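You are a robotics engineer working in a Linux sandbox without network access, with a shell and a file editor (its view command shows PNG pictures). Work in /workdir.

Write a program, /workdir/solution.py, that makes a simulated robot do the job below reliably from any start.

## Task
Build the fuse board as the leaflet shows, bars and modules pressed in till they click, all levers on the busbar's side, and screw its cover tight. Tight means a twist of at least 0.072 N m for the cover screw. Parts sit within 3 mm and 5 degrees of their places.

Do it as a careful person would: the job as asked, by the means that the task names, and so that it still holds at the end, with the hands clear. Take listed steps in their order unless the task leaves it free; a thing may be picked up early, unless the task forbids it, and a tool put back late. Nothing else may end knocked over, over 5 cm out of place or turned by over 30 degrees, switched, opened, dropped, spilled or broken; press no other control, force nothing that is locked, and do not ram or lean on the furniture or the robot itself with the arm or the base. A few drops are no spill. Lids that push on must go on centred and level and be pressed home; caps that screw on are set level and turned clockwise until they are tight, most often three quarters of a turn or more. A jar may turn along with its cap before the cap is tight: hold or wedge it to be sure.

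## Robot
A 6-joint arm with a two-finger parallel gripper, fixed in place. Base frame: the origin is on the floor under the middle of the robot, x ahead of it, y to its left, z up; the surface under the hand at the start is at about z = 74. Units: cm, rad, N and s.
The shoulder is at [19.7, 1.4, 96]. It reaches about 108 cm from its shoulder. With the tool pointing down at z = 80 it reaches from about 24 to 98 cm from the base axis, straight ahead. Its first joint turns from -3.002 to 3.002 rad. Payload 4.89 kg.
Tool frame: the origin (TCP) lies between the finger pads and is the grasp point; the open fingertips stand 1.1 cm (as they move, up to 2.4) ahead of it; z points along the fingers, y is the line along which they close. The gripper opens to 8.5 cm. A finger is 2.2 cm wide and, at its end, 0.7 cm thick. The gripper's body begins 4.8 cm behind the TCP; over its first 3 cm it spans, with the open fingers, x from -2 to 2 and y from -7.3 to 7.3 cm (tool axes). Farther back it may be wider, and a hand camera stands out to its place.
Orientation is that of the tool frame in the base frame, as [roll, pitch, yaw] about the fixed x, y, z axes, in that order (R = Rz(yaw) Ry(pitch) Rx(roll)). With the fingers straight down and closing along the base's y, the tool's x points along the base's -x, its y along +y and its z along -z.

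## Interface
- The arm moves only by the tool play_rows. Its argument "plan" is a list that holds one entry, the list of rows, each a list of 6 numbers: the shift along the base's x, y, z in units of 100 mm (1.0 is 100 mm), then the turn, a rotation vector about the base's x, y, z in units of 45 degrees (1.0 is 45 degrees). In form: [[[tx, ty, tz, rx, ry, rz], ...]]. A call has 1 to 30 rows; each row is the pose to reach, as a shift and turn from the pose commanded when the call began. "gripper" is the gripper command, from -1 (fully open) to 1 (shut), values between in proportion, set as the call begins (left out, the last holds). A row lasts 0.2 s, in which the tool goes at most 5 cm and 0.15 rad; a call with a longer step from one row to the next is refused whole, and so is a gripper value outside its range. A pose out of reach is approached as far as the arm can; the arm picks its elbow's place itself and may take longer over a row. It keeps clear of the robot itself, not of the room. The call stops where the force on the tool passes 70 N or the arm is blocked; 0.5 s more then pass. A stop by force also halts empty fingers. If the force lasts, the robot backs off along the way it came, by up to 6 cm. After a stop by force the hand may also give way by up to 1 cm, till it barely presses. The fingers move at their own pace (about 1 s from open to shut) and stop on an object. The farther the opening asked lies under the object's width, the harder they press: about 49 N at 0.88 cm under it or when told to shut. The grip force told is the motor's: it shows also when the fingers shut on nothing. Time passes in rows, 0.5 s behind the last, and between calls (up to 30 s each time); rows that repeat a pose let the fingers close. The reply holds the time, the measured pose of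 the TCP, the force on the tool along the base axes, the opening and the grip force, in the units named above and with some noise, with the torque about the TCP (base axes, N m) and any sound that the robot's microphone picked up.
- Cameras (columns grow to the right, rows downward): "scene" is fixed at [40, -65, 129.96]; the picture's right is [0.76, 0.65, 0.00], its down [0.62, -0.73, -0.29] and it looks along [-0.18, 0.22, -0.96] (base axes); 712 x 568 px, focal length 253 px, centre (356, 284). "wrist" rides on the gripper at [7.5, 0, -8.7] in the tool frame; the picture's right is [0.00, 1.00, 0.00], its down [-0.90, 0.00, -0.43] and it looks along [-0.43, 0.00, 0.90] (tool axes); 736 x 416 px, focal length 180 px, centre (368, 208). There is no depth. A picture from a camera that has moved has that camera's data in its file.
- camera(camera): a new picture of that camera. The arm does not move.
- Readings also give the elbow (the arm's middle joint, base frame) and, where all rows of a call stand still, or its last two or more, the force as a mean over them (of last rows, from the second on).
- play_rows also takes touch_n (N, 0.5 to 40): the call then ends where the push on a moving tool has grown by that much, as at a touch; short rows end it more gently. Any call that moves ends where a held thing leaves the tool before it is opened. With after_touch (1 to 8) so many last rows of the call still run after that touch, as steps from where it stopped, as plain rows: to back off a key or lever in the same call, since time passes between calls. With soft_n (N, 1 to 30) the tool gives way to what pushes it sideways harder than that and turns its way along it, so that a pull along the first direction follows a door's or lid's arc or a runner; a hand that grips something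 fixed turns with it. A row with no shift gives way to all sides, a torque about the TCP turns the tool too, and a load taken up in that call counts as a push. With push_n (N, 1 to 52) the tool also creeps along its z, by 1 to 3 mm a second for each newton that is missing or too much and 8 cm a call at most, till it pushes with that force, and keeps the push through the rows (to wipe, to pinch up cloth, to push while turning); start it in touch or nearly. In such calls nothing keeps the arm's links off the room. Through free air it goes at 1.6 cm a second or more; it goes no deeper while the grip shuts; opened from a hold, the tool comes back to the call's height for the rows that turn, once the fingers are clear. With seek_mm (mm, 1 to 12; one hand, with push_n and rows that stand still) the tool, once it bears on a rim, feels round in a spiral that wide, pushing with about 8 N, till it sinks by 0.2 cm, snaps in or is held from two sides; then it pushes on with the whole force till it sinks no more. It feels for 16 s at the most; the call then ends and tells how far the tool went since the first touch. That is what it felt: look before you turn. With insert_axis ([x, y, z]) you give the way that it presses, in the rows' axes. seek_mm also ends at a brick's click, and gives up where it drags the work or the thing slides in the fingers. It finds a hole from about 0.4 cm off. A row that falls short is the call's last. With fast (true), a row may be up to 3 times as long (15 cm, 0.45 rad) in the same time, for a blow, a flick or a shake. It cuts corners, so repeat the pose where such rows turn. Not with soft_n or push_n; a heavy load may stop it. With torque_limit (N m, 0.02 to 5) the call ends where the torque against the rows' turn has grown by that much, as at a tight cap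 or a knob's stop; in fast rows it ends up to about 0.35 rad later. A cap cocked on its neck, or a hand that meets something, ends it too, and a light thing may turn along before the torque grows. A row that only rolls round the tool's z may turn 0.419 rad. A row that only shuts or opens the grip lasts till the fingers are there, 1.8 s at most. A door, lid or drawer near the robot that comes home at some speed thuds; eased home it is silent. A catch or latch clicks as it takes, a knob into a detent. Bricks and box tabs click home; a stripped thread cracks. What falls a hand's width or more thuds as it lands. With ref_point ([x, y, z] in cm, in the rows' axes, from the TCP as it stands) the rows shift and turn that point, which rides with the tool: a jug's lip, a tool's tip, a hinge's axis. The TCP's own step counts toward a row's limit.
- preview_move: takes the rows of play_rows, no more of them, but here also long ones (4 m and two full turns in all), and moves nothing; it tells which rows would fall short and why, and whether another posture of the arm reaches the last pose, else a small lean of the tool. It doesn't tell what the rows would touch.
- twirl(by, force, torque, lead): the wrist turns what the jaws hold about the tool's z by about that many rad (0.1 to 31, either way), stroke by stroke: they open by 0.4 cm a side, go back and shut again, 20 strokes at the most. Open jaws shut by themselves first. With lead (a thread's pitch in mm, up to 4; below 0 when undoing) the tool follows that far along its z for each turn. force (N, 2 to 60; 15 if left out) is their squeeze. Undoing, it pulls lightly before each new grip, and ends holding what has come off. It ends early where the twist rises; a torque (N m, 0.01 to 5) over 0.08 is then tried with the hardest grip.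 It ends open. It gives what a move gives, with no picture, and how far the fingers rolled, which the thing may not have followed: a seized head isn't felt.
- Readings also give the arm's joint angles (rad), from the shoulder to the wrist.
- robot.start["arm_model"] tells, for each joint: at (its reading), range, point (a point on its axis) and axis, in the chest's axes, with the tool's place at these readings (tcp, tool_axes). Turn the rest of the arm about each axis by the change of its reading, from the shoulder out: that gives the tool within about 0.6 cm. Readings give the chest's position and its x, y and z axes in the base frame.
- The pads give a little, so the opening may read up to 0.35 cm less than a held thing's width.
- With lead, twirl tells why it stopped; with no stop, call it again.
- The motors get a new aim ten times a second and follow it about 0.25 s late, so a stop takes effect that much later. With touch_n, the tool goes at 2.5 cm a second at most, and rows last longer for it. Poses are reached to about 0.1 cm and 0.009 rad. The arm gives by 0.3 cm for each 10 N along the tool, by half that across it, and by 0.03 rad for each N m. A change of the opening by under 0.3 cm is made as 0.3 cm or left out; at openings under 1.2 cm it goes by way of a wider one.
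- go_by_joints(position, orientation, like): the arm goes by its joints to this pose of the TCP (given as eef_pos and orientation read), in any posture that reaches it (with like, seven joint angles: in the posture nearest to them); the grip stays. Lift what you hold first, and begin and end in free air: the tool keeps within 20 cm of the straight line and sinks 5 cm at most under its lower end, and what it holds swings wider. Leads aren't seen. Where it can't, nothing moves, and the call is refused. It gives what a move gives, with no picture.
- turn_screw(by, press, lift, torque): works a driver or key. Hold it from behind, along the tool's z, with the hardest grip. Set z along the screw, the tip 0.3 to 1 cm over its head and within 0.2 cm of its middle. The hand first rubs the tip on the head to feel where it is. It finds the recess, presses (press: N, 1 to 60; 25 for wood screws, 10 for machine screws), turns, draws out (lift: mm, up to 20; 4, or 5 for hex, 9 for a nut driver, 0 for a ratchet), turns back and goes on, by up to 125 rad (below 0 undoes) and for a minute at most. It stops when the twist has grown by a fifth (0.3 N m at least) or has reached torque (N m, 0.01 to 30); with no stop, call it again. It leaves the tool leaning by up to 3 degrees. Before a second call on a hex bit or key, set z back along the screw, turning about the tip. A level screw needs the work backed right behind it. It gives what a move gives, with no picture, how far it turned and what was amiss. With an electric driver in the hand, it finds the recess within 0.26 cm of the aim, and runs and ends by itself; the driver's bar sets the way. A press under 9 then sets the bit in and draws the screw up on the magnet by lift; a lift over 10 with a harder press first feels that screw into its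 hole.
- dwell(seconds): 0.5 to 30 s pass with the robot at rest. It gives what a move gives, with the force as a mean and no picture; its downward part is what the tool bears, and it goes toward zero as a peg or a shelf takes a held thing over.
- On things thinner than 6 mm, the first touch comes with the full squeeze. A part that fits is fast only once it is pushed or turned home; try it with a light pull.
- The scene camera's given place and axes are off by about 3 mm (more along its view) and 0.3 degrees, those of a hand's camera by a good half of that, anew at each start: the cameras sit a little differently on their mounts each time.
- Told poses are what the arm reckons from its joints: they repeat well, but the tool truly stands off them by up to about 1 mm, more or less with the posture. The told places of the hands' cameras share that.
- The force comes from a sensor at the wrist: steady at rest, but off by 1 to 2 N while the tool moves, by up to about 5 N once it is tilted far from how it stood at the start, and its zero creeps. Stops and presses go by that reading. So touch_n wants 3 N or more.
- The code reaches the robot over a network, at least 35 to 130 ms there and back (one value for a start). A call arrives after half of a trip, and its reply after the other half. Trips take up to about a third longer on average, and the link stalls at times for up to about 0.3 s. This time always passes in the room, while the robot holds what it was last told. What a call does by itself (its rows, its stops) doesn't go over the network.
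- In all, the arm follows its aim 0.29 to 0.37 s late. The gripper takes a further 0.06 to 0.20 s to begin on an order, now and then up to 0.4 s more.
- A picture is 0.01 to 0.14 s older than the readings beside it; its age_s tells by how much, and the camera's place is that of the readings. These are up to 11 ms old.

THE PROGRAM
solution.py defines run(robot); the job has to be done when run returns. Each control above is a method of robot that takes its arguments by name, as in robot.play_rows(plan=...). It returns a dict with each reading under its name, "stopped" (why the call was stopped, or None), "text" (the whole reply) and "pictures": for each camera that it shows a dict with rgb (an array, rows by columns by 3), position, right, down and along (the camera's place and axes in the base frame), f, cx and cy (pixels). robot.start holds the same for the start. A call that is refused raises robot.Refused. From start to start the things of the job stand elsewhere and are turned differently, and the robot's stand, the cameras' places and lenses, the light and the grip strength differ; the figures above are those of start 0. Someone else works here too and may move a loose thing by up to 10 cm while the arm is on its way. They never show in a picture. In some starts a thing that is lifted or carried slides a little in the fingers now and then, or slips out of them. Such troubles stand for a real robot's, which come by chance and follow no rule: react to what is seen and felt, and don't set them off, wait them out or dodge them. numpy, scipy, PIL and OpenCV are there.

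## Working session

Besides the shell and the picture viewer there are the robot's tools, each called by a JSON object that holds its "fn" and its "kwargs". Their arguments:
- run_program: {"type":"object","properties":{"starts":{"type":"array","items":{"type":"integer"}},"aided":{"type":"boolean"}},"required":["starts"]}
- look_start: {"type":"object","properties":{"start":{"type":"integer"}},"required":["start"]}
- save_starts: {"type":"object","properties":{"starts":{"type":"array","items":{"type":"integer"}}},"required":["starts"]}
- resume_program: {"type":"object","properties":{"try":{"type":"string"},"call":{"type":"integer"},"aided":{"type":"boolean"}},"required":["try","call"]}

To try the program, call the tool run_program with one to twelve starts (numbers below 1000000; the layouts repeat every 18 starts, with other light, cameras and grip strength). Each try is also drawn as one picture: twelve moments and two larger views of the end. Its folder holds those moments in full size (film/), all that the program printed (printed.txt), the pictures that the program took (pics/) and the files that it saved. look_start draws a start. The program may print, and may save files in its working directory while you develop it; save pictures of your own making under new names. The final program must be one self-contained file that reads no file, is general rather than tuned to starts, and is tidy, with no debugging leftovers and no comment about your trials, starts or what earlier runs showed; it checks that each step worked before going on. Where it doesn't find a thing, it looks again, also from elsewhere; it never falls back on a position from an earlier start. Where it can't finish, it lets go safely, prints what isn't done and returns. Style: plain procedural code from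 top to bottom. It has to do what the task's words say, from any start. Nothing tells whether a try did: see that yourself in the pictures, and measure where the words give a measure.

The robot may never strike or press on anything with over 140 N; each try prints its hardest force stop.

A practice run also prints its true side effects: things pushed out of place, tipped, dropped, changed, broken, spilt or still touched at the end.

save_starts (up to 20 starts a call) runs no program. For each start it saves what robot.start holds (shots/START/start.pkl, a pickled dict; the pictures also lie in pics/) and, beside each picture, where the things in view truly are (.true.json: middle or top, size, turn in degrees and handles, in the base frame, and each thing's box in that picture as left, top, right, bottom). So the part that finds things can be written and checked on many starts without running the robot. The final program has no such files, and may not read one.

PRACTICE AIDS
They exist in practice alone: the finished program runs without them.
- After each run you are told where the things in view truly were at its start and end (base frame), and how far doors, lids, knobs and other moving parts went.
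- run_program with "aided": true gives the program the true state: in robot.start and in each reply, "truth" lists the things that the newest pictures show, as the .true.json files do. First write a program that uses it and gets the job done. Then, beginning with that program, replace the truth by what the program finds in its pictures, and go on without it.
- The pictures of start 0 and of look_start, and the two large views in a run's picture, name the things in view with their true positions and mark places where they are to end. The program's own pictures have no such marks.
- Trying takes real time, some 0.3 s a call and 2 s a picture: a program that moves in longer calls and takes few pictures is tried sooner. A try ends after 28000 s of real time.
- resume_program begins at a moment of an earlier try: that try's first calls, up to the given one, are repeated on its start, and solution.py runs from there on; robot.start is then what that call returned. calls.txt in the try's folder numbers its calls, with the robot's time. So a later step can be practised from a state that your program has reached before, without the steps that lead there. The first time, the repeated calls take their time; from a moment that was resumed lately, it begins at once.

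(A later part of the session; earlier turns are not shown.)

```bash
cd /workdir; cat src/c_parts.py
```

```text
# ---------------------------------------------------------------- the parts

WOOD, ORANGE, RED, YELLOW, GREEN, BLUE, PALE, DARK, STEEL, BRASS, HOLE, PLAIN, NOT_WOOD, WARMTH, UNSEEN = range(15)


def block(colour, x, y, z):
    """A coloured box. Each extent is a half size or a pair of bounds."""
    return colour, np.transpose([(-s, s) if np.isscalar(s) else sorted(s) for s in (x, y, z)])


def decal(colour, x, y, z):
    return block(colour, x, y, (z - 0.04, z + 0.002))


def around(middle, half):
    return middle - half, middle + half


def mirrored(axis, *blocks):
    return list(blocks) + [(colour, np.sort(bounds * (1 - 2 * AXES[axis]), 0)) for colour, bounds in blocks]


def edges_of(colours, bounds, spacing):
    """Points along the edges that show, and the direction of the edge at each."""
    points, ways = [], []
    for low, high in bounds:
        for a, b, c in ((0, 1, 2), (1, 2, 0), (2, 0, 1)):
            if high[a] - low[a] < 0.25:
                continue
            count = max(1, int((high[a] - low[a]) / spacing))
            along = low[a] + (np.arange(count) + 0.5) / count * (high[a] - low[a])
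            for u in (low[b], high[b]):
                for v in (low[c], high[c]):
                    on = along[:, None] * AXES[a] + u * AXES[b] + v * AXES[c]
                    probes = on[:, None, None] + 0.03 * np.array([[i * AXES[b] + j * AXES[c]] for i in (-1, 1) for j in (-1, 1)])
                    inside = ((probes > bounds[:, 0]) & (probes < bounds[:, 1])).all(3)
                    paint = np.where(inside.any(2), colours[::-1][inside[:, :, ::-1].argmax(2)], -1)
                    filled, ordered = (paint >= 0).sum(1), np.sort(paint, 1)
                    shows = (filled % 2 == 1) | ((filled == 2) & (ordered[:, 2] != ordered[:, 3]))
                    points.append(on[shows])
                    ways.append(np.tile(AXES[a], (shows.sum(), 1)))
    return np.vstack(points), np.vstack(ways)


def kind_of(name, blocks, rests, grain=0.25):
    """A kind of thing: how it looks, the room that it takes, and the ways in which it can rest on the bench."""
    colours, bounds = np.array([b[0] for b in blocks]), np.array([b[1] for b in blocks])
    boxes, shown = solids(bounds), colours != UNSEEN
    bulk = boxes[boxes[:, 3:6].min(1) > 0.05]
    middle = (bounds.min((0, 1)) + bounds.max((0, 1))) / 2
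    rests = [shift(*-apply(T, middle)[:2], T[2, 3] or -lowest(moved(T, bulk))) @ pose(T[:3, :3]) for T in rests]
    points, ways = edges_of(colours[shown], bounds[shown], 1.2 * grain)
    return Record(name=name, blocks=blocks, boxes=boxes[shown], colours=colours[shown], bulk=bulk, points=points, ways=ways,
                           middle=middle, radius=np.linalg.norm(bounds.max((0, 1)) - middle), rests=rests, grain=grain, grasps=[])


def module(name, half, colour):
    return kind_of(name, [block(PALE, half, 4.09, (0.48, 4.68)), block(PALE, half, 2.22, (4.68, 7.0)),
                          *mirrored(1, block(PALE, half, (1.82, 4.09), (0, 0.48))),
                          block(colour, half - 0.21, (-1.5, -0.42), (7.0, 7.75)), decal(colour, half - 0.1, (0.2, 0.9), 7.0)],
                   [UPRIGHT, spin(1, 90), spin(1, -90)])


def bar(name, colour):
    """From above, the body shows too little beside the brass for its colour to be seen."""
    heads = [decal(PLAIN, around(0.885 * (k - 3.5), 0.26), 0.26, 2.44) for k in range(8)]
    return kind_of(name, [block(colour, 4.0, 0.6, (0, 1.5)), decal(BRASS, 4.0, 0.6, 1.5), block(BRASS, 3.7, 0.45, (1.5, 2.4)), *heads],
                   [UPRIGHT, spin(0, 90)])


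def trough(colour, x, y, half):
    return ([block(colour, around(x, half + 0.22), around(y + s * 0.8, 0.11), (1.6, 3.7)) for s in (-1, 1)]
            + [block(colour, around(x + s * (half + 0.11), 0.11), around(y, 0.69), (1.6, 3.7)) for s in (-1, 1)]
            + [block(colour, around(x, half), around(y, 0.69), (1.6, 3.25))])


UPRIGHT = np.eye(4)
MARKS = [(GREEN, -7.2, 0.7), (GREEN, -5.4, 0.7), (BLUE, -3.6, 0.7), (BLUE, -1.8, 0.7),
         (ORANGE, 0, 0.7), (ORANGE, 1.8, 0.7), (YELLOW, 4.5, 1.6), (RED, 8.1, 1.6)]
CASE = kind_of("case", [
    block(WOOD, 15, 11.2, (0, 1.3)), block(PALE, 13, 10, (1.3, 1.6)), block(PALE, 13, (-10, -9.73), (1.6, 7.4)),
    block(PALE, 13, (9.73, 10), (1.6, 4.4)), block(PALE, 4.2, (9.73, 10), (4.4, 7.4)), block(PALE, 10, 1.7, (1.6, 3.04)),
    *mirrored(0, block(PALE, (12.73, 13), 9.73, (1.6, 7.4)), block(PALE, (7.8, 13), (9.73, 10), (4.4, 7.4)),
              block(PALE, (10, 10.57), 1.9, (1.6, 4.55)), block(UNSEEN, around(11.7, 0.5), 0.5, (1.6, 7.4))),
    *trough(GREEN, -5.6, 6.6, 4.1), *trough(BLUE, 5.6, 6.6, 4.1), *trough(PALE, -1.8, -6.6, 7.59),
    *[decal(colour, around(x, half), 1.2, 3.04) for colour, x, half in MARKS]], [UPRIGHT], 0.5)
COVER = kind_of("cover", [
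    *mirrored(1, block(PALE, 13.42, (2.42, 10.4), (0.8, 1.1)), block(PALE, 10, (2.43, 3.31), (1.1, 2.6)),
              block(PALE, 13.42, (10.15, 10.4), (0, 0.8))),
    *mirrored(0, block(PALE, (10.09, 13.42), 2.42, (0.8, 1.1)), block(PALE, (13.17, 13.42), 10.15, (0, 0.8))),
    decal(YELLOW, 10.05, (-9.32, -6.81), 1.1)], [UPRIGHT], 0.5)
BUSBAR = kind_of("busbar", [
    block(DARK, 7.5, 0.6, (0, 1.6)), block(ORANGE, 7.2, 0.25, (1.6, 1.9)), block(UNSEEN, 7.5, 0.6, (1.6, 2.6)),
    *[block(ORANGE, around(1.8 * k - 6.3, 0.27), 0.25, (1.9, 2.6)) for k in range(8)]], [UPRIGHT, spin(0, 90), spin(1, 90)])
ENTRY = kind_of("cable entry", [*mirrored(1, block(DARK, 2.3, (0.22, 0.69), (0, 3.4))), block(DARK, 1.71, 0.22, (0.4, 3.4))],
                [UPRIGHT, spin(0, 90)])
BLANK = kind_of("blanking module", [block(PALE, 0.88, 2.22, (0.48, 6.95)), *mirrored(1, block(PLAIN, 0.88, (1.82, 2.22), (0, 0.48)))],
                [UPRIGHT, spin(1, 90)])
EARTH_BAR, NEUTRAL_BAR = bar("earth bar", GREEN), bar("neutral bar", BLUE)
MAIN_SWITCH, LEAKAGE_SWITCH = module("main switch", 1.78, RED), module("earth leakage switch", 1.78, YELLOW)
ORANGE_BREAKER, BLUE_BREAKER, GREEN_BREAKER = (module(name + " lever breaker", 0.88, colour)
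                                               for name, colour in (("orange", ORANGE), ("blue", BLUE), ("green", GREEN)))
SCREW = kind_of("screw", [block(STEEL, 0.02, 0.4, 0.155), block(STEEL, 0.02, 0.2, (-1.355, -0.155)),
                          block(UNSEEN, 0.4, 0.4, 0.155), block(UNSEEN, 0.2, 0.2, (-1.355, -0.155))],
                [shift(z=0.42) @ spin(1, 80.5)], 0.15)
DRIVER = kind_of("screwdriver", [
    block(STEEL, 0.02, 0.25, (0, 10.2)), block(YELLOW, 0.02, 1.3, (10.2, 12.7)), block(DARK, 0.02, 1.55, (12.7, 19.2)),
    block(YELLOW, 0.02, 1.4, (19.2, 20.7)), block(UNSEEN, 0.25, 0.25, (0, 10.2)), block(UNSEEN, 1.6, 1.6, (10.2, 20.7))],
    [shift(z=0.535) @ spin(1, 86.9)], 0.32)
SCREW_STAND = kind_of("screw stand", [block(WOOD, 3.7, 1.7, (0, 1.2)), *mirrored(0, decal(HOLE, around(2, 0.25), 0.25, 1.2))], [UPRIGHT])
LEAFLET = kind_of("leaflet", [block(PALE, 21, (0, 33), (-0.4, 0))], [spin(0, 60)], 1.0)
```

```bash
cd /workdir; cat src/d_vision.py
```

```text
# ---------------------------------------------------------------- seeing

HUES = [(24, 28, 39, 43), (8, 13, 25, 29), (-30, -15, 8, 13), (39, 44, 75, 90), (75, 95, 150, 170), (190, 205, 240, 260)]
WOOD_TINT = np.float32([1.21, 1.0, 0.74])
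ON_BENCH = np.eye(6)[[0, 1, 5]]


def ramp(values, zero, one):
    return np.clip((values - zero) / (one - zero), 0, 1)


def rays(view, u, v):
    """The directions in which a view's pixels look."""
    ahead = np.stack(np.broadcast_arrays((u - view.centre[0]) / view.f, (v - view.centre[1]) / view.f, 1.0), -1)
    return ahead @ eye_of(view)[:3, :3].T


def eye_of(view):
    return view.told @ world.mount[view.camera]


def project(view, points):
    seen = apply(inverse(eye_of(view)), points)
    return view.f * seen[..., :2] / np.maximum(seen[..., 2:], 0.01) + view.centre


def sample(image, pixels, how=cv2.INTER_LINEAR):
    pixels = np.float32(pixels).reshape(len(pixels), -1, 2)
    return cv2.remap(image, pixels, None, how)


def balance(view):
    """Gains that take the camera's colour cast out, judged by the wood of the bench."""
    hue, strength, light = cv2.split(cv2.cvtColor(view.rgb, cv2.COLOR_RGB2HSV))
    wood = (abs(hue - 32) < 14) & (abs(strength - 0.46) < 0.14) & (light > 50) & (light < 245) & (view.weight > 0.2 * view.weight.max())
    tints = world.tints[view.camera]
    if wood.mean() > 0.02 and len(tints) < 12:
        tints.append(np.median(view.rgb[wood] / view.rgb[wood][:, 1:2], 0))
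    return WOOD_TINT / np.median(tints, 0) if tints else np.ones(3, np.float32)


def shades_of(view):
    """How much each pixel looks like each of the colours."""
    rgb = view.rgb * (1 + (balance(view) - 1) * ramp(view.rgb[..., 1:2], 255, 235))
    hue, strength, _ = cv2.split(cv2.cvtColor(rgb, cv2.COLOR_RGB2HSV))
    hue[hue > 300] -= 360
    coloured = ramp(strength + 0.07 * (abs(hue - 30) > 20), 0.2, 0.33)
    shades = [coloured * ramp(hue, a, b) * ramp(hue, d, c) for a, b, c, d in HUES]
    wood, warmth = shades[WOOD] * ramp(strength, 0.56, 0.48), rgb[..., 0] - rgb[..., 2]

    def against_wood(image, width):
        usual = (image * wood * view.weight).sum() / ((wood * view.weight).sum() + 1e-6) + 0.01
        return image * (cv2.blur(wood, (width, width)) + 0.01) / (cv2.blur(image * wood, (width, width)) + 0.01 * usual)

    light = against_wood(rgb.mean(2), 61)
    pale = (1 - coloured) * ramp(light, 0.55, 0.9)
    dark = np.maximum((1 - coloured) * ramp(light, 1.05, 0.75), ramp(light, 0.55, 0.35) * ramp(strength, 0.55, 0.38))
    steel = ramp(against_wood(warmth, 21), 0.85, 0.5) * ramp(against_wood(strength, 21), 0.97, 0.8)
    brass = ramp(hue, 28, 34) * ramp(hue, 65, 55) * ramp(strength, 0.4, 0.52)
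    hole = ramp(light / (cv2.erode(light, cv2.circle(np.zeros((9, 9), np.uint8), (4, 4), 4, 1)) + 0.01), 0.95, 0.7)
    not_wood = 1 - ramp(strength, 0.17, 0.27) * ramp(abs(hue - 32), 14, 9) * ramp(np.maximum(light, strength), 0.28, 0.38)
    shades += [pale, dark, steel, brass, hole, np.maximum(1 - coloured, dark), not_wood, shades[WOOD] * ramp(warmth, 0, 150)]
    return [np.uint8(255 * shade) for shade in shades]


def view_of(camera, picture):
    """A picture with its camera's pose, its colours, and a weight for each pixel by how sharply it sees from above."""
    told = pose(np.column_stack([picture["right"], picture["down"], picture["along"]]), picture["position"])
    robot = np.vstack([moved(arm.at, hand(arm.opening)), arm_outline(arm.at) if camera == "scene" else NO_BOXES])
    view = Record(camera=camera, told=told, f=picture["f"], centre=np.array([picture["cx"], picture["cy"]]) - 0.5,
                           rgb=cv2.GaussianBlur(np.float32(picture["rgb"]), (0, 0), 0.6),
                           robot=robot[np.linalg.norm(robot[:, :3] - told[:3, 3], axis=1) > 2.5])
    rows, columns = view.rgb.shape[:2]
    ways = rays(view, np.arange(1.5, columns, 4), np.arange(1.5, rows, 4)[:, None])
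    free = np.isinf(first_hit(told[:3, 3], ways.reshape(-1, 3), np.vstack([view.robot, moved(arm.at, arm.load)]))[0]).reshape(ways.shape[:2])
    steep = np.maximum(-ways[..., 2], 0) / np.linalg.norm(ways, axis=2)
    weight = free * steep ** 6 * (view.f / max(told[2, 3] - world.bench, 20)) ** 2 / 30
    view.weight = cv2.resize(np.float32(weight), (columns, rows))
    view.shades = shades_of(view)
    return view


def plan_view(views, colour, corner, size, grain):
    """A map of one colour in the level plane through the corner, blended from the views."""
    total, weights = np.zeros(size[::-1], np.float32), 1e-4
    for view in views:
        lens = np.array([[view.f, 0, view.centre[0]], [0, view.f, view.centre[1]], [0, 0, 1]])
        warp = lens @ (inverse(eye_of(view)) @ pose(grain * AXES, corner))[:3, [0, 1, 3]]
        shade, weight = (cv2.warpPerspective(image, warp, size, flags=cv2.WARP_INVERSE_MAP | cv2.INTER_LINEAR)
                         for image in (view.shades[colour], view.weight))
        total += shade * weight
        weights += weight
    return total / weights / 255


def footprints(shapes, low, size, grain):
    """A map from the corner low on, with 1 under each set of points."""
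    marks = np.zeros(size[::-1], np.uint8)
    for points in shapes:
        cv2.fillConvexPoly(marks, cv2.convexHull(np.int32(np.round((points[:, :2] - low) / grain))), 1)
    return marks


def pattern(kind, rest):
    """The thing seen from above: points with their colours, in groups; the last group rings it and should differ."""
    boxes, step = moved(rest, kind.boxes), kind.grain / 2
    ring = max(3, round(0.42 / step) * (kind is SCREW))
    line_up = np.arange(-kind.radius - (ring + 3) * step, kind.radius + (ring + 3) * step, step)
    starts = np.stack(np.broadcast_arrays(line_up, line_up[:, None], 50.0), -1)
    drop, index = first_hit(starts.reshape(-1, 3), np.tile(-UP, (starts.size // 3, 1)), boxes)
    empty = (np.isinf(drop) | (kind.colours[index] == WOOD)).reshape(starts.shape[:2])
    away, nearest = distance_transform_edt(empty, return_indices=True)
    colours = kind.colours[index].reshape(empty.shape)[tuple(nearest)]
    starts[..., 2] -= drop.reshape(empty.shape)[tuple(nearest)]
    groups = []
    for colour in np.unique(kind.colours):
        depth = distance_transform_edt(~empty & (colours == colour))
        if depth.max() > 1:
            groups.append(depth >= min(np.percentile(depth[depth > 0], 75), 2))
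    colours[empty & np.isin(colours, (BRASS, STEEL, DARK))] = NOT_WOOD if kind is SCREW else PLAIN
    groups = [np.c_[starts[group], colours[group]] for group in groups + [(away >= ring) & (away <= ring + 1)]]
    return [group[np.unique(np.int32(np.arange(40) * 0.618 % 1 * len(group)))] for group in groups]


def agreement(kind, means):
    """One score from the mean shade of each group of a pattern. A screw is told from an edge by the bare wood all round it."""
    return np.prod([mean + 0.03 for mean in means[:-1]], 0) ** (1 / (len(means) - 1)) * (1 - means[-1]) ** (4 if kind is SCREW else 1)


def search(kind, rest, views, low, high, count, others):
    """The poses between two corners of the bench where the thing's pattern suits the views best."""
    grain, groups, maps = kind.grain, pattern(kind, rest), {}
    edge = int(kind.radius / grain) + 6
    columns, rows = np.int32((high - low) / grain)
    for group in groups:
        group[:, 2] = np.round(group[:, 2] / grain) * grain
        for height, colour in set(map(tuple, group[:, 2:])) - set(maps):
            maps[height, colour] = plan_view(views, int(colour), np.r_[low - edge * grain, world.bench + height],
                                             (columns + 2 * edge, rows + 2 * edge), grain)
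    free = cv2.dilate(footprints([world.outline], low, (columns, rows), grain), np.ones((3, 3)), iterations=int(max(1, kind.radius - 10) / grain))
    free &= ~footprints(corners_of(others[others[:, 2] < world.bench + 8]), low, (columns, rows), grain)
    found = []
    for half_turn in (0, 180):
        best, best_yaw = np.zeros((2, rows, columns), np.float32)
        for yaw in range(half_turn, half_turn + 180, 5):
            means = []
            for group in groups:
                cells = np.int32(np.round(apply(spin(2, yaw), group[:, :3]) / grain)) + edge
                total = np.zeros_like(best)
                for (i, j, _), key in zip(cells, group[:, 2:]):
                    total += maps[tuple(key)][j:j + rows, i:i + columns]
                means.append(total / len(group))
            score = agreement(kind, means) * free
            best_yaw[score > best] = yaw
            best = np.maximum(best, score)
        for j, i in np.argwhere((best >= cv2.dilate(best, np.ones((9, 9)))) & (best > 0.15)):
            found.append((best[j, i], shift(*(low + grain * np.array([i, j])), world.bench) @ spin(2, best_yaw[j, i]) @ rest))
    return [T for _, T in sorted(found, key=lambda f: -f[0])[:count]]


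def in_sight(view, points, boxes):
    """Which points lie in the picture, hidden neither by the robot nor by the boxes."""
    eye, pixels = eye_of(view)[:3, 3], project(view, points)
    seen = ((pixels > 6) & (pixels < 2 * view.centre - 6)).all(1)
    if seen.any():
        ways, middle = eye - points[seen], points[seen].mean(0)
        share = np.clip((boxes[:, :3] - middle) @ (eye - middle) / np.sum((eye - middle) ** 2), 0, 1)
        aside = np.linalg.norm(boxes[:, :3] - middle - share[:, None] * (eye - middle), axis=1)
        near = aside < np.linalg.norm(boxes[:, 3:6], axis=1) + np.linalg.norm(points[seen] - middle, axis=1).max()
        seen[seen] = first_hit(points[seen], ways, np.vstack([view.robot, boxes[near]]), -0.025)[0] > 1
    return seen


def edge_profiles(kind, T, views, others, reach):
    """For each edge point in sight, the contrast across the edge in quarter pixels,
    and how fast the point moves that way with a twist of the thing and with one of the camera."""
    points, ways, middle = apply(T, kind.points), kind.ways @ T[:3, :3].T, apply(T, kind.middle)
    steps, boxes = np.arange(-reach - 0.5, reach + 0.6, 0.25), np.vstack([moved(T, kind.boxes), others])
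    contrasts, rates = [np.zeros((0, len(steps) - 4))], [np.zeros((0, 12))]
    for view in views:
        along, eye = project(view, points + 0.01 * ways) - project(view, points), eye_of(view)
        seen = in_sight(view, points, boxes) & (np.linalg.norm(along, axis=1) > 0.016)
        if not seen.any():
            continue
        at, along = points[seen], along[seen] / np.linalg.norm(along[seen], axis=1)[:, None]
        pixels, across = project(view, at), along[:, ::-1] * (-1, 1)
        strip = sum(sample(view.rgb, (pixels + k * along)[:, None] + across[:, None] * steps[:, None], cv2.INTER_CUBIC) for k in (-1, 0, 1))
        contrasts.append(np.linalg.norm(strip[:, 4:] - strip[:, :-4], axis=2) / (strip.mean((1, 2)) + 60)[:, None])
        rate = np.stack([((project(view, at + 0.001 * way) - pixels) * across).sum(1) / 0.001 for way in AXES], 1)
        rates.append(np.c_[rate, np.cross(at - middle, rate), -rate @ eye[:3, :3], np.cross(rate, at - eye[:3, 3]) @ eye[:3, :3]])
    return np.vstack(contrasts), np.vstack(rates)


def nearest_edges(contrast, reach):
    """How many pixels off the likeliest edge lies in each profile, and how clear it is."""
    steps = np.linspace(-reach, reach, contrast.shape[1])[1:-1]
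    peaks = (contrast[:, 1:-1] >= contrast[:, :-2]) & (contrast[:, 1:-1] > contrast[:, 2:])
    peak = (peaks * np.sqrt(contrast[:, 1:-1]) * np.exp(-0.5 * (steps / (0.6 * reach)) ** 2)).argmax(1)
    before, top, after = (contrast[np.arange(len(peak)), peak + k] for k in range(3))
    return steps[peak] + 0.125 * (before - after) / np.minimum(before - 2 * top + after, -1e-4), peaks.any(1) * ramp(top, 0.03, 0.2)


def robust_solution(A, miss, weight, scale, doubt):
    """Least squares that gives way to outliers; doubt is how far each unknown may be expected to be off."""
    x = np.zeros(A.shape[1])
    for width in (3, 2, 1, 1, 1):
        trust = weight ** 2 / (1 + ((miss - A @ x) / (width * scale)) ** 2) / (4 * scale) ** 2
        x = np.linalg.solve(A.T @ (A * trust[:, None]) + np.diag(1 / doubt ** 2), A.T @ (trust * miss))
    return x


def twisted(T, twist, about=np.zeros(3)):
    return pose(rotation_matrix(twist[3:]), about + twist[:3]) @ pose(place=-about) @ T


def align(kind, T, views, others, slack, freedom=ON_BENCH):
    """Tries all small moves of a pose, up to slack in each of three ways, and takes the one that meets the most edges."""
    sizes = np.where(freedom[:, 3:].any(1), slack / kind.radius * 1.5, slack)
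    twists = (np.indices((11, 11, 11)).reshape(3, -1).T / 5 - 1) * sizes @ freedom
    contrast, rates = edge_profiles(kind, T, views, others, 20)
    if not len(contrast):
        return T
    keep = slice(None, None, 1 + len(contrast) // 1000)
    blur = 4 * np.clip(0.12 * slack * np.median(np.linalg.norm(rates[:, :3], axis=1)), 0.3, 2)
    ridges = gaussian_filter1d(np.sqrt(np.minimum(contrast[keep], 0.5)), blur, axis=1)
    cells = np.clip(np.int32(4 * (rates[keep, :6] @ twists.T + 20) + 0.5), 0, ridges.shape[1] - 1)
    return twisted(T, twists[np.take_along_axis(ridges, cells, 1).sum(0).argmax()], apply(T, kind.middle))


def fit(kind, T, views, others=NO_BOXES, freedom=ON_BENCH, reaches=(2.5, 1.5, 1.5), mount=False):
    """Moves a pose, by the twists allowed, till the thing's edges lie on those in the views. Also gives the share that do."""
    doubt = np.r_[np.where(freedom[:, 3:].any(1), 0.1, 0.5), [0.2] * 3, [0.004] * 3]
    for reach in reaches:
        contrast, rates = edge_profiles(kind, T, views, others, reach)
        miss, weight = nearest_edges(contrast, reach)
        A = np.c_[rates[:, :6] @ freedom.T, rates[:, 6:] * mount]
        x = robust_solution(A, miss, weight, 0.15 * reach, doubt)
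        T = twisted(T, x[:-6] @ freedom, apply(T, kind.middle))
        world.mount["wrist"] = world.mount["wrist"] @ twisted(np.eye(4), x[-6:])
    return T, (np.sqrt(weight) * (abs(miss - A @ x) < 0.6)).sum() / (len(miss) + 5)


def upright_bar(kind, T):
    return kind in (BUSBAR, EARTH_BAR, NEUTRAL_BAR) and T[2, 2] > 0.5


def best_along(kind, T, view, others):
    """The edges on a bar's top repeat. Of the fits along its length, gives the one whose blocks, as flat colours, explain the view best."""
    margin = (3.3, 0.1, 0.1)
    window = project(view, corners_of(solids([kind.points.min(0) - margin, kind.points.max(0) + margin], T))[0])
    rows, columns = np.nonzero(footprints([window], 0, view.weight.shape[::-1], 1) & (view.weight > 0))
    rows, columns = rows[::1 + len(rows) // 2500], columns[::1 + len(rows) // 2500]
    red, green, blue = np.log(view.rgb[rows, columns].T + 15)

    def explained(S):
        far, index = first_hit(eye_of(view)[:3, 3], rays(view, columns, rows), moved(S, kind.boxes))
        labels = np.where(np.isinf(far), 0, index + 1)
        return sum((np.bincount(labels, tone) ** 2 / np.maximum(np.bincount(labels), 1)).sum() for tone in (red - green, blue - green, green / 3))

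    return max((fit(kind, T @ shift(x), [view], others)[0] for x in np.arange(-3, 3.1, 0.3)), key=explained)


def register(kind, T, views, others, slack):
    """The best fit within about slack of a pose, and the share of its edges that the views bear out."""
    return max((fit(kind, S, views, others) for S in (T, align(kind, T, views, others, slack))), key=lambda f: f[1])


def screw_in(view, place, others):
    """The pose of a screw that lies near a place, from its outline against the wood; None if no outline there is a screw's."""
    low, grain = place[:2] - 3, 0.04
    count, labels = cv2.connectedComponents(np.uint8(plan_view([view], STEEL, np.r_[low, world.bench + 0.33], (150, 150), grain) > 0.5))
    blobs = [np.argwhere(labels == k)[:, ::-1] * grain + low for k in range(1, count)]
    for blob in sorted((b for b in blobs if 0.6 < len(b) * grain ** 2 < 1.4), key=lambda b: np.linalg.norm(b.mean(0) - place[:2])):
        spread = blob - blob.mean(0)
        way = np.linalg.svd(spread, full_matrices=False)[2][0]
        way *= -np.sign(((spread @ way) ** 3).sum())
        along, across = spread @ way, spread @ (-way[1], way[0])
        T = shift(*(blob.mean(0) + way * (along.max() + along.min()) / 2), world.bench) @ spin(2, heading(way)) @ SCREW.rests[0]
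        if 1.45 < np.ptp(along) < 1.95 and gap(moved(T, SCREW.bulk), others) > -0.2:
            if np.ptp(across[along < -0.35]) + 0.12 < np.ptp(across[along > 0.2]) < 1.15:
                return T
    return None


def likeness(kind, T, views, others=NO_BOXES):
    """How well the colours in the views bear out that the thing is at T."""
    groups = pattern(kind, pose(T[:3, :3]))
    members = np.concatenate([[k] * len(group) for k, group in enumerate(groups)]).astype(int)
    points, colours = np.vstack(groups)[:, :3] + T[:3, 3], np.int32(np.vstack(groups)[:, 3])
    shade, weights = np.zeros((2, len(points)))
    for view in views:
        pixels = project(view, points)
        weight = sample(view.weight, pixels)[:, 0] * in_sight(view, points + 0.05 * UP, np.vstack([moved(T, kind.boxes), others]))
        for colour in set(colours):
            shade += (colours == colour) * weight * sample(view.shades[colour], pixels)[:, 0] / 255
        weights += weight
    shade, weights = (np.bincount(members, values, len(groups)) for values in (shade, weights))
    return agreement(kind, shade / (weights + 1e-6))
```

```bash
cd /workdir; cat src/e_world.py src/f_plan.py
```

```text
# ---------------------------------------------------------------- finding things

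STOCK = [(CASE, 1), (COVER, 1), (LEAFLET, 1), (DRIVER, 1), (MAIN_SWITCH, 1), (LEAKAGE_SWITCH, 1), (EARTH_BAR, 1), (NEUTRAL_BAR, 1),
         (GREEN_BREAKER, 2), (BLUE_BREAKER, 2), (ORANGE_BREAKER, 2), (BUSBAR, 1), (BLANK, 1), (ENTRY, 2), (SCREW_STAND, 1), (SCREW, 2)]


def obstacles(*but):
    """The room that the things on the bench take, but for those named."""
    return np.vstack([NO_BOXES] + [moved(t.pose, t.kind.bulk) for t in world.things if t not in (arm.held, *but)])


def free_level():
    """The height over which there is nothing but the leaflet."""
    boxes = obstacles(*[t for t in world.things if t.kind is LEAFLET])
    return max([world.bench + world.headroom, *(boxes[:, 2] + extent(boxes)[:, 2] + 1.5)])


def middle_of(thing):
    return apply(thing.pose, thing.kind.middle)


def look(camera="wrist"):
    world.view = view_of(camera, arm.robot.camera(camera=camera)["pictures"][camera])
    return world.view


def vantage(place, away, lean, side, roll):
    """The tool pose whose camera is so far from the place, leaning from over it to a side counted from the robot's."""
    return (pose(place=place) @ spin(2, heading(arm.base - place) + side) @ spin(1, lean) @ spin(2, roll - side)
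            @ tool_down((0, 0, 0), 0) @ shift(*(-CAMERA - (0, 0, away))))


def look_from(choices):
    """A view from the first of these tool poses that is free; None if there is none."""
    boxes, outline = obstacles(), grasping_outline()
    for T in choices:
        high = hover(T)
        if reachable(T) and reachable(high) and gap(np.vstack([moved(T, outline), moved(high, outline), arm_outline(T)]), boxes) > 1.5:
            travel(T)
            return look()
    return None


def look_at(place, away, rolls=(0, 60, -60, 120, -120)):
    """A view of a place from as straight above as may be; after a trouble, from a little aside."""
    side, least = (world.dice.uniform(-90, 90), 9) if world.whim else (0, 0)
    return look_from(vantage(place, away + more, lean, side * (lean == least), roll)
                     for lean in (least, 12, 24, 36) for more in (0, 5) for roll in rolls)


def bench_outline(views):
    """An outline round the stretches of bright wood within reach."""
    low, cells = arm.base[:2] - (25, 115), (140, 230)
    x, y = np.meshgrid(np.arange(cells[0]) + low[0], np.arange(cells[1]) + low[1])
    warmth = plan_view(views, WARMTH, np.r_[low, world.bench], cells, 1.0) * (np.hypot(x - arm.base[0], y - arm.base[1]) < 112)
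    wood = cv2.morphologyEx(np.uint8(warmth > 0.62 * np.percentile(warmth, 96)), cv2.MORPH_OPEN, np.ones((3, 3)))
    labels = cv2.connectedComponents(wood, connectivity=4)[1]
    sizes = np.bincount(labels.ravel(), wood.ravel())
    bench = sizes[labels] >= 0.15 * sizes.max()
    return cv2.convexHull(np.float32(np.c_[x[bench], y[bench]]))[:, 0]


def sweep(radius, away=34, outline=None):
    """Looks down on the bench from places along an arc about the robot. Without an outline, finds the bench's as it goes."""
    places = [np.r_[arm.base[:2] + radius * spin(2, a)[:2, 0], world.bench] for a in np.arange(-90, 90, np.degrees(away * 0.62 / radius))]
    while True:
        world.outline = bench_outline(world.views) if outline is None else outline
        open_places = [p for p in places if cv2.pointPolygonTest(world.outline, tuple(p[:2]), True) > -6]
        if not open_places:
            return
        place = min(open_places, key=lambda p: np.linalg.norm(p - arm.at[:3, 3]))
        places = [p for p in places if p is not place]
        world.views += filter(None, [look_at(place, away)])


def find(kind, views, low, high, others, count=1):
    """Up to so many poses at which the views show a thing of this kind, each with its score, the best first."""
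    rated, found = [], []
    for rest in kind.rests:
        for T in search(kind, rest, views, low, high, 4 + 3 * count, others):
            sharpest = sorted(views, key=lambda v: -sample(v.weight, project(v, apply(T, [kind.middle])))[0, 0])[:12 if kind is LEAFLET else 4]
            T, share = register(kind, T, sharpest, others, 2.5 * kind.grain)
            if upright_bar(kind, T) and share > 0.25:
                T, share = fit(kind, best_along(kind, T, sharpest[0], others), sharpest, others, reaches=[1.5])
            rated.append((share * likeness(kind, T, views, others), T))
    for score, T in sorted(rated, key=lambda r: -r[0]):
        if len(found) < count and score > 0.05 and gap(moved(T, kind.bulk), others) > -0.3:
            found.append((score, T))
            others = np.vstack([others, moved(T, kind.bulk)])
    return found


def take_stock(stock):
    """Adds the things of these kinds that the survey's views show."""
    for kind, count in stock:
        margin = max(3, kind.radius - 10)
        for score, T in find(kind, world.views, world.outline.min(0) - margin, world.outline.max(0) + margin, obstacles(), count):
            world.things += [Record(kind=kind, pose=T, score=score)] * bool(score > 0.15 or kind.radius < 15)


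def calibrate(case):
    """Finds how the hand's camera sits on its mount, and the bench's height, from views of the case all round."""
    place = middle_of(case)
    views = [look_from(vantage(place, 24 + more, lean, side, roll + turn) for more in (0, 6) for turn in (0, 25, -25))
             for lean, side, roll in ((0, 0, 0), (30, 0, 80), (28, -90, 140), (28, 90, -80), (15, 0, -140))]
    views = [view for view in views if view]
    found = find(CASE, views, place[:2] - 14, place[:2] + 14, NO_BOXES) if len(views) > 1 else []
    if not found:
        raise Trouble("the case was not seen well enough")
    T, reaches = align(CASE, found[0][1], views, NO_BOXES, 0.5), (4, 3, 2, 1.5, 1.5, 1.5)
    T, _ = fit(CASE, T, views, freedom=np.eye(6)[[0, 1, 2, 5]], reaches=reaches, mount=True)
    if abs(T[2, 3] - world.bench) > 0.3:
        world.bench = T[2, 3]
    T[2, 3] = world.bench
    case.pose, _ = fit(CASE, T, views, reaches=reaches[2:], mount=True)


def survey():
    """Looks the bench over, and lists what is on it."""
    for radius in (56, 42, 68):
        sweep(radius)
        world.things = []
        take_stock(STOCK[:3])
        if {CASE, LEAFLET} <= {thing.kind for thing in world.things}:
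            break
    else:
        raise Trouble("the case and the leaflet were not found")
    world.case = world.things[0]
    calibrate(world.case)
    sweep(82)
    world.things = [world.case]
    take_stock(STOCK[1:])
    world.headroom = 12.0
    for thing in world.things:
        doubtful = thing.kind is SCREW or thing.kind.grasps and thing.score < 0.25
        if doubtful and not confirm(thing, thing.pose) and not seek(thing, world.views):
            forget(thing)


def refit(thing, view, slack=0.5):
    """Corrects a thing's pose from one view. Returns whether the view bore it out. Long, thin things keep their place lengthwise."""
    if thing.kind is SCREW:
        return sample(view.shades[STEEL], project(view, apply(thing.pose, np.outer([-1.1, -0.8, -0.5, -0.2, 0], UP)))).mean() > 100
    T, share = register(thing.kind, thing.pose, [view], np.vstack([obstacles(thing), moved(arm.at, arm.load)]), slack)
    if share > 0.36:
        lengthwise = (upright_bar(thing.kind, T), False, thing.kind is DRIVER)
        thing.pose = T @ shift(*(inverse(T) @ thing.pose)[:3, 3] * lengthwise)
    return share > 0.36


def confirm(thing, T, least=0.2):
    """Looks closely at where a thing is thought to be. Returns whether it is there."""
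    kind, place = thing.kind, apply(T, thing.kind.middle)
    view = look_at(place, 15 + kind.radius)
    if view and kind is SCREW:
        T = screw_in(view, place, obstacles(thing))
    else:
        found = find(kind, [view], place[:2] - 3, place[:2] + 3, obstacles(thing)) if view else []
        T = found[0][1] if found and found[0][0] > least else None
    if T is not None:
        thing.pose = T
    return T is not None


def seek(thing, views, place=np.zeros(3), around_it=300):
    """Looks closely at the likeliest spots that the views show for a thing, till it is found."""
    low, high = np.maximum(place[:2] - around_it, world.outline.min(0) - 3), np.minimum(place[:2] + around_it, world.outline.max(0) + 3)
    return (low < high - 2).all() and any(confirm(thing, T) for _, T in find(thing.kind, views, low, high, obstacles(thing), 4))


def seek_nearby(thing):
    place = np.r_[middle_of(thing)[:2], world.bench]
    views = [look_at(place, 32, rolls) for rolls in ((-70, -30, 0), (70, 30, 0))]
    return seek(thing, [view for view in views if view], place, 16)


def seek_everywhere(thing):
    for away, radii in ((34, (56, 82)), (24, (48, 62, 76, 90))):
        world.views = [look("scene")]
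        for radius in radii:
            sweep(radius, away, world.outline)
        if seek(thing, world.views):
            return True
    return False


def locate(thing):
    """Makes sure of a thing's pose by a close look. If it isn't there, looks around it, then all over the bench."""
    if not (confirm(thing, thing.pose, 0.13) or seek_nearby(thing) or seek_everywhere(thing)):
        raise Trouble(f"the {thing.kind.name} was not found")


def forget(thing):
    world.things = [t for t in world.things if t is not thing]


def check_around(place):
    """Finds anew each thing near a place that the last view shows to have left its spot. Returns whether all were in their spots."""
    gone = []
    for thing in world.things:
        kind, others = thing.kind, obstacles(thing)
        if kind.grasps and kind is not SCREW and thing is not arm.held and np.linalg.norm(middle_of(thing) - place) < 18 + kind.radius:
            if in_sight(world.view, apply(thing.pose, kind.points), others).mean() > 0.75:
                gone += [thing] * bool(fit(kind, thing.pose, [world.view], others)[1] < 0.22)
    for thing in gone:
        if not (seek_nearby(thing) or seek_everywhere(thing)):
            forget(thing)
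    return not gone


def thing_of(kind):
    """The nearest loose thing of a kind. If none is known, looks for one all over the bench."""
    known = [thing for thing in world.things if thing.kind is kind]
    if known:
        return min(known, key=lambda thing: np.linalg.norm(middle_of(thing) - arm.base))
    thing = Record(kind=kind, pose=world.case.pose)
    if not seek_everywhere(thing):
        raise Trouble(f"the {kind.name} was not found")
    world.things.append(thing)
    return thing


# ---------------------------------------------------------------- choosing grasps and places

TRANSFER_COST = 3.0
DRIVER_LEAN = 31


def add_grasp(kind, T, width, cost, final, lean, grope=False):
    """Lists a tool pose in the thing's frame as a grasp, with the rests in which it keeps the hand off the bench."""
    opening = min(width + 1.6, FULL_OPENING)
    if gap(moved(T, hand(opening)), kind.bulk) < 0.05:
        return
    rests = [-(rest @ T)[2, 2] > np.cos(np.radians(lean + 0.5))
             and all(lowest(moved(rest @ T, hand(w)[:2])) > 0 and lowest(moved(rest @ T, hand(w)[2:])) > 0.25 for w in (width, opening))
             and lowest(moved(rest @ T, hand(width)[2:7])) > 0.8 for rest in kind.rests]
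    if any(rests):
        kind.grasps.append(Record(pose=T, width=width, cost=cost, final=final, rests=rests, grope=grope))


def add_grasps(kind, axis, width, centre, angles=range(0, 360, 15), floor=None, cost=0.0, final=False, lean=66):
    """Grasps that close along one of the thing's axes on the centre, coming from the angles given about that axis.
    The fingertips stop short of the bench in each rest, and of the floor, a height on the thing."""
    for angle in angles:
        back = spin(axis, angle)[:3, 1 if axis == 2 else 2]
        limits = [(rest[2, :3], 0.15 - rest[2, 3]) for rest in kind.rests if rest[2, :3] @ back > 0.3] + [(UP, floor)] * bool(floor)
        for y in (AXES[axis], -AXES[axis]):
            x, tip = np.cross(back, y), centre - 0.9 * back
            for up, level in limits:
                tip = tip + up * max(0, level + PAD * abs(x @ up) - tip @ up)
            T = pose(np.column_stack([x, y, -back]), tip + back * fingertip(width))
            add_grasp(kind, T, width, cost + final * abs(angle) / 15, final, lean)


def list_grasps():
    """All the ways in which each kind of thing may be held. The final ones are those that can fit it."""
    for kind in (MAIN_SWITCH, LEAKAGE_SWITCH, ORANGE_BREAKER, BLUE_BREAKER, GREEN_BREAKER, BLANK):
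        width = 2 * kind.bulk[0, 3]
        for aside in (0,) if width > 2 else (-0.5, 0.5) if kind is BLANK else (-0.5,):
            add_grasps(kind, 1, 4.44, (aside, 0, 5.9), [0], 5.0, final=True)
        add_grasps(kind, 1, 4.44, (0, 0, 4.0 if kind is BLANK else 5.6), floor=None if kind is BLANK else 4.85)
        add_grasps(kind, 0, width, (0, 0, 4.5))
        for end in (-3.5, 3.5) * (kind is not BLANK):
            add_grasps(kind, 2, 4.68, (0, end + np.sign(end) * 0.3, 2.34), cost=1.0)
    add_grasps(BLANK, 2, 6.47, (0, 0, 3.715), cost=1.0)
    for kind in (EARTH_BAR, NEUTRAL_BAR):
        add_grasps(kind, 1, 0.9, (0, 0, 2.45), [0], 1.55, final=True)
        add_grasps(kind, 0, 8.0, (0, 0, 0.9), cost=0.5)
        add_grasps(kind, 1, 1.2, (0, 0, 0.9))
        for along in (-2.5, 0, 2.5):
            add_grasps(kind, 2, 2.4, (along, 0, 1.2), cost=0.2 * abs(along))
    add_grasps(BUSBAR, 1, 1.2, (0, 0, 1.6), [0], 0.75, final=True, lean=90)
    for along in (-5.4, 0, 5.4):
        add_grasps(BUSBAR, 1, 1.2, (along, 0, 0.9), cost=0.2 * abs(along))
        add_grasps(BUSBAR, 2, 2.6, (along, 0, 1.3), cost=0.2 * abs(along))
    add_grasps(ENTRY, 1, 1.38, (0, 0, 2.5), [0], 1.6, final=True)
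    add_grasps(ENTRY, 1, 1.38, (0, 0, 1.9))
    add_grasps(ENTRY, 0, 4.6, (0, 0, 1.7))
    add_grasps(COVER, 1, 6.62, (0, 0, 2.0), range(-45, 46, 15), 1.3, final=True)
    add_grasps(DRIVER, 1, 3.26, (0, 0, 15.0), range(-135, -44, 15))
    add_grasps(DRIVER, 1, 3.26, (0, 0, 16.7), [-DRIVER_LEAN], final=True)
    lying = SCREW.rests[0]
    for lean, turn in [(58, 180), (52, 180), (64, 180)] + [(lean, turn) for lean in (0, 30, -30, 45) for turn in (0, 180)]:
        corner = shift(lying[0, 3] + 0.05 * (lean > 50), 0, 0.04) @ spin(2, turn) @ spin(1, -lean) @ spin(0, 180)
        T = inverse(lying) @ corner @ shift(PAD * np.sign(lean), 0, -fingertip(0.8))
        add_grasp(SCREW, T, 0.8, abs(lean - 58) / 12 * (lean > 50), lean > 50, 66, grope=True)


def spots_for(thing, shun):
    """The roomiest free places on the bench, away from a point to shun if there is one, and a cost for each."""
    low, size = arm.base[:2] - (20, 100), (120, 200)
    x, y = np.meshgrid(np.arange(size[0]) + low[0], np.arange(size[1]) + low[1])
    room = distance_transform_edt(footprints(corners_of(obstacles(thing)), low, size, 1.0) == 0)
    inside, radius = distance_transform_edt(footprints([world.outline], low, size, 1.0)), np.hypot(x - arm.base[0], y - arm.base[1])
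    cost = 0.15 * np.maximum(12 - room, 0) + 0.15 * np.maximum(12 - inside, 0) + 0.03 * abs(radius - 66)
    cost[(room < 2.5) | (inside < 5) | (radius > 90)] = np.inf
    if shun is not None:
        cost[np.hypot(x - shun[0], y - shun[1]) < 18] = np.inf
    spots = []
    while len(spots) < 24 and np.isfinite(cost.min()):
        best = np.unravel_index(cost.argmin(), cost.shape)
        spots.append((shift(x[best], y[best], world.bench), cost[best]))
        cost[np.hypot(x - x[best], y - y[best]) < 5.5] = np.inf
    return spots


def rest_of(thing):
    return int(np.argmax([rest[2, :3] @ thing.pose[2, :3] for rest in thing.kind.rests]))


def room_for_hand(T, width, others):
    """The clearance of the hand and arm at T, and the opening that the fingers have room for."""
    links = np.vstack([arm_outline(T), arm_outline(above(T, hand(width), world.bench + world.headroom))])
    room = min(gap(moved(T, hand(width)), others), gap(links, others) - 1, lowest(links) - world.bench - 1)
    for opening in np.minimum(width + np.array([1.6, 0.9, 0.6 if width < 1 else 0.9]), FULL_OPENING):
        opened = gap(moved(T, hand(opening)), others)
        if opened > 0.5:
            break
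    return min(room, opened), opening


def room_for_thing(kind, T, others):
    boxes = moved(T, kind.bulk)
    return min(gap(boxes, others), *[cv2.pointPolygonTest(world.outline, tuple(p), True) - 1 for p in boxes[:, :2]])


def plan(thing, goals=(), fitting=False, shun=None, without=None):
    """The first transfer of the cheapest way to bring a thing to one of the goals, setting it down and taking it anew as needed.
    Without goals, any free place away from the point to shun will do. Gives None if there is no way."""
    kind, others = thing.kind, obstacles(thing, without)
    usable, final = np.array([g.rests for g in kind.grasps]).T, np.array([g.final for g in kind.grasps])
    rows = [(thing.pose, usable[rest_of(thing)], 0.0)] + [(T, final if fitting else usable[0], 0.0) for T in goals]
    rows += [(spot @ spin(2, yaw) @ rest, usable[k], price) for spot, price in spots_for(thing, shun)
             for k, rest in enumerate(kind.rests) for yaw in range(0, 360, 15) if goals or k == rest_of(thing)]
    places, allowed, prices = map(np.array, zip(*rows))
    tools = places[:, None] @ np.array([g.pose for g in kind.grasps])
    lifted = tools.copy()
    lifted[..., 2, 3] += np.maximum(world.bench + world.headroom + 1 - places[:, 2:3, 3], 4)
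    cost = strain(tools) + prices[:, None] / 2 + [g.cost for g in kind.grasps] + world.whim * world.dice.random(allowed.shape)
    cost[~(allowed & reachable(tools) & reachable(lifted))] = np.inf
    ends, openings = np.arange(1, 1 + len(goals) if goals else len(places)), {}
    while True:
        to_go = np.full(len(places), np.inf)
        to_go[ends] = 0
        for _ in range(4):
            holding = (cost + to_go[:, None]).min(0)
            to_go = np.minimum(to_go, (cost + holding).min(1) + TRANSFER_COST)
        if np.isinf(to_go[0]):
            return None
        path, place = [], 0
        while to_go[place] > 0:
            grasp = (cost[place] + holding).argmin()
            path += [(place, grasp), (place := (cost[:, grasp] + to_go).argmin(), grasp)]
        unchecked = [pair for pair in path if pair not in openings]
        if not unchecked:
            return Record(grasp=kind.grasps[path[0][1]], opening=openings[path[0]], place=places[path[1][0]],
                                   release=openings[path[1]], last=len(path) == 2)
        for place, grasp in unchecked:
            room, openings[place, grasp] = room_for_hand(tools[place, grasp], kind.grasps[grasp].width, others)
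            if fitting and place in ends:
                cost[place, grasp] += np.inf if room < 0.1 else 0
            else:
                cost[place, grasp] += np.inf if room < 0.3 else 1.2 * max(0, 1.5 - room)
            if place > len(goals) and room_for_thing(kind, places[place], others) < 1.5:
                cost[place] = np.inf
```

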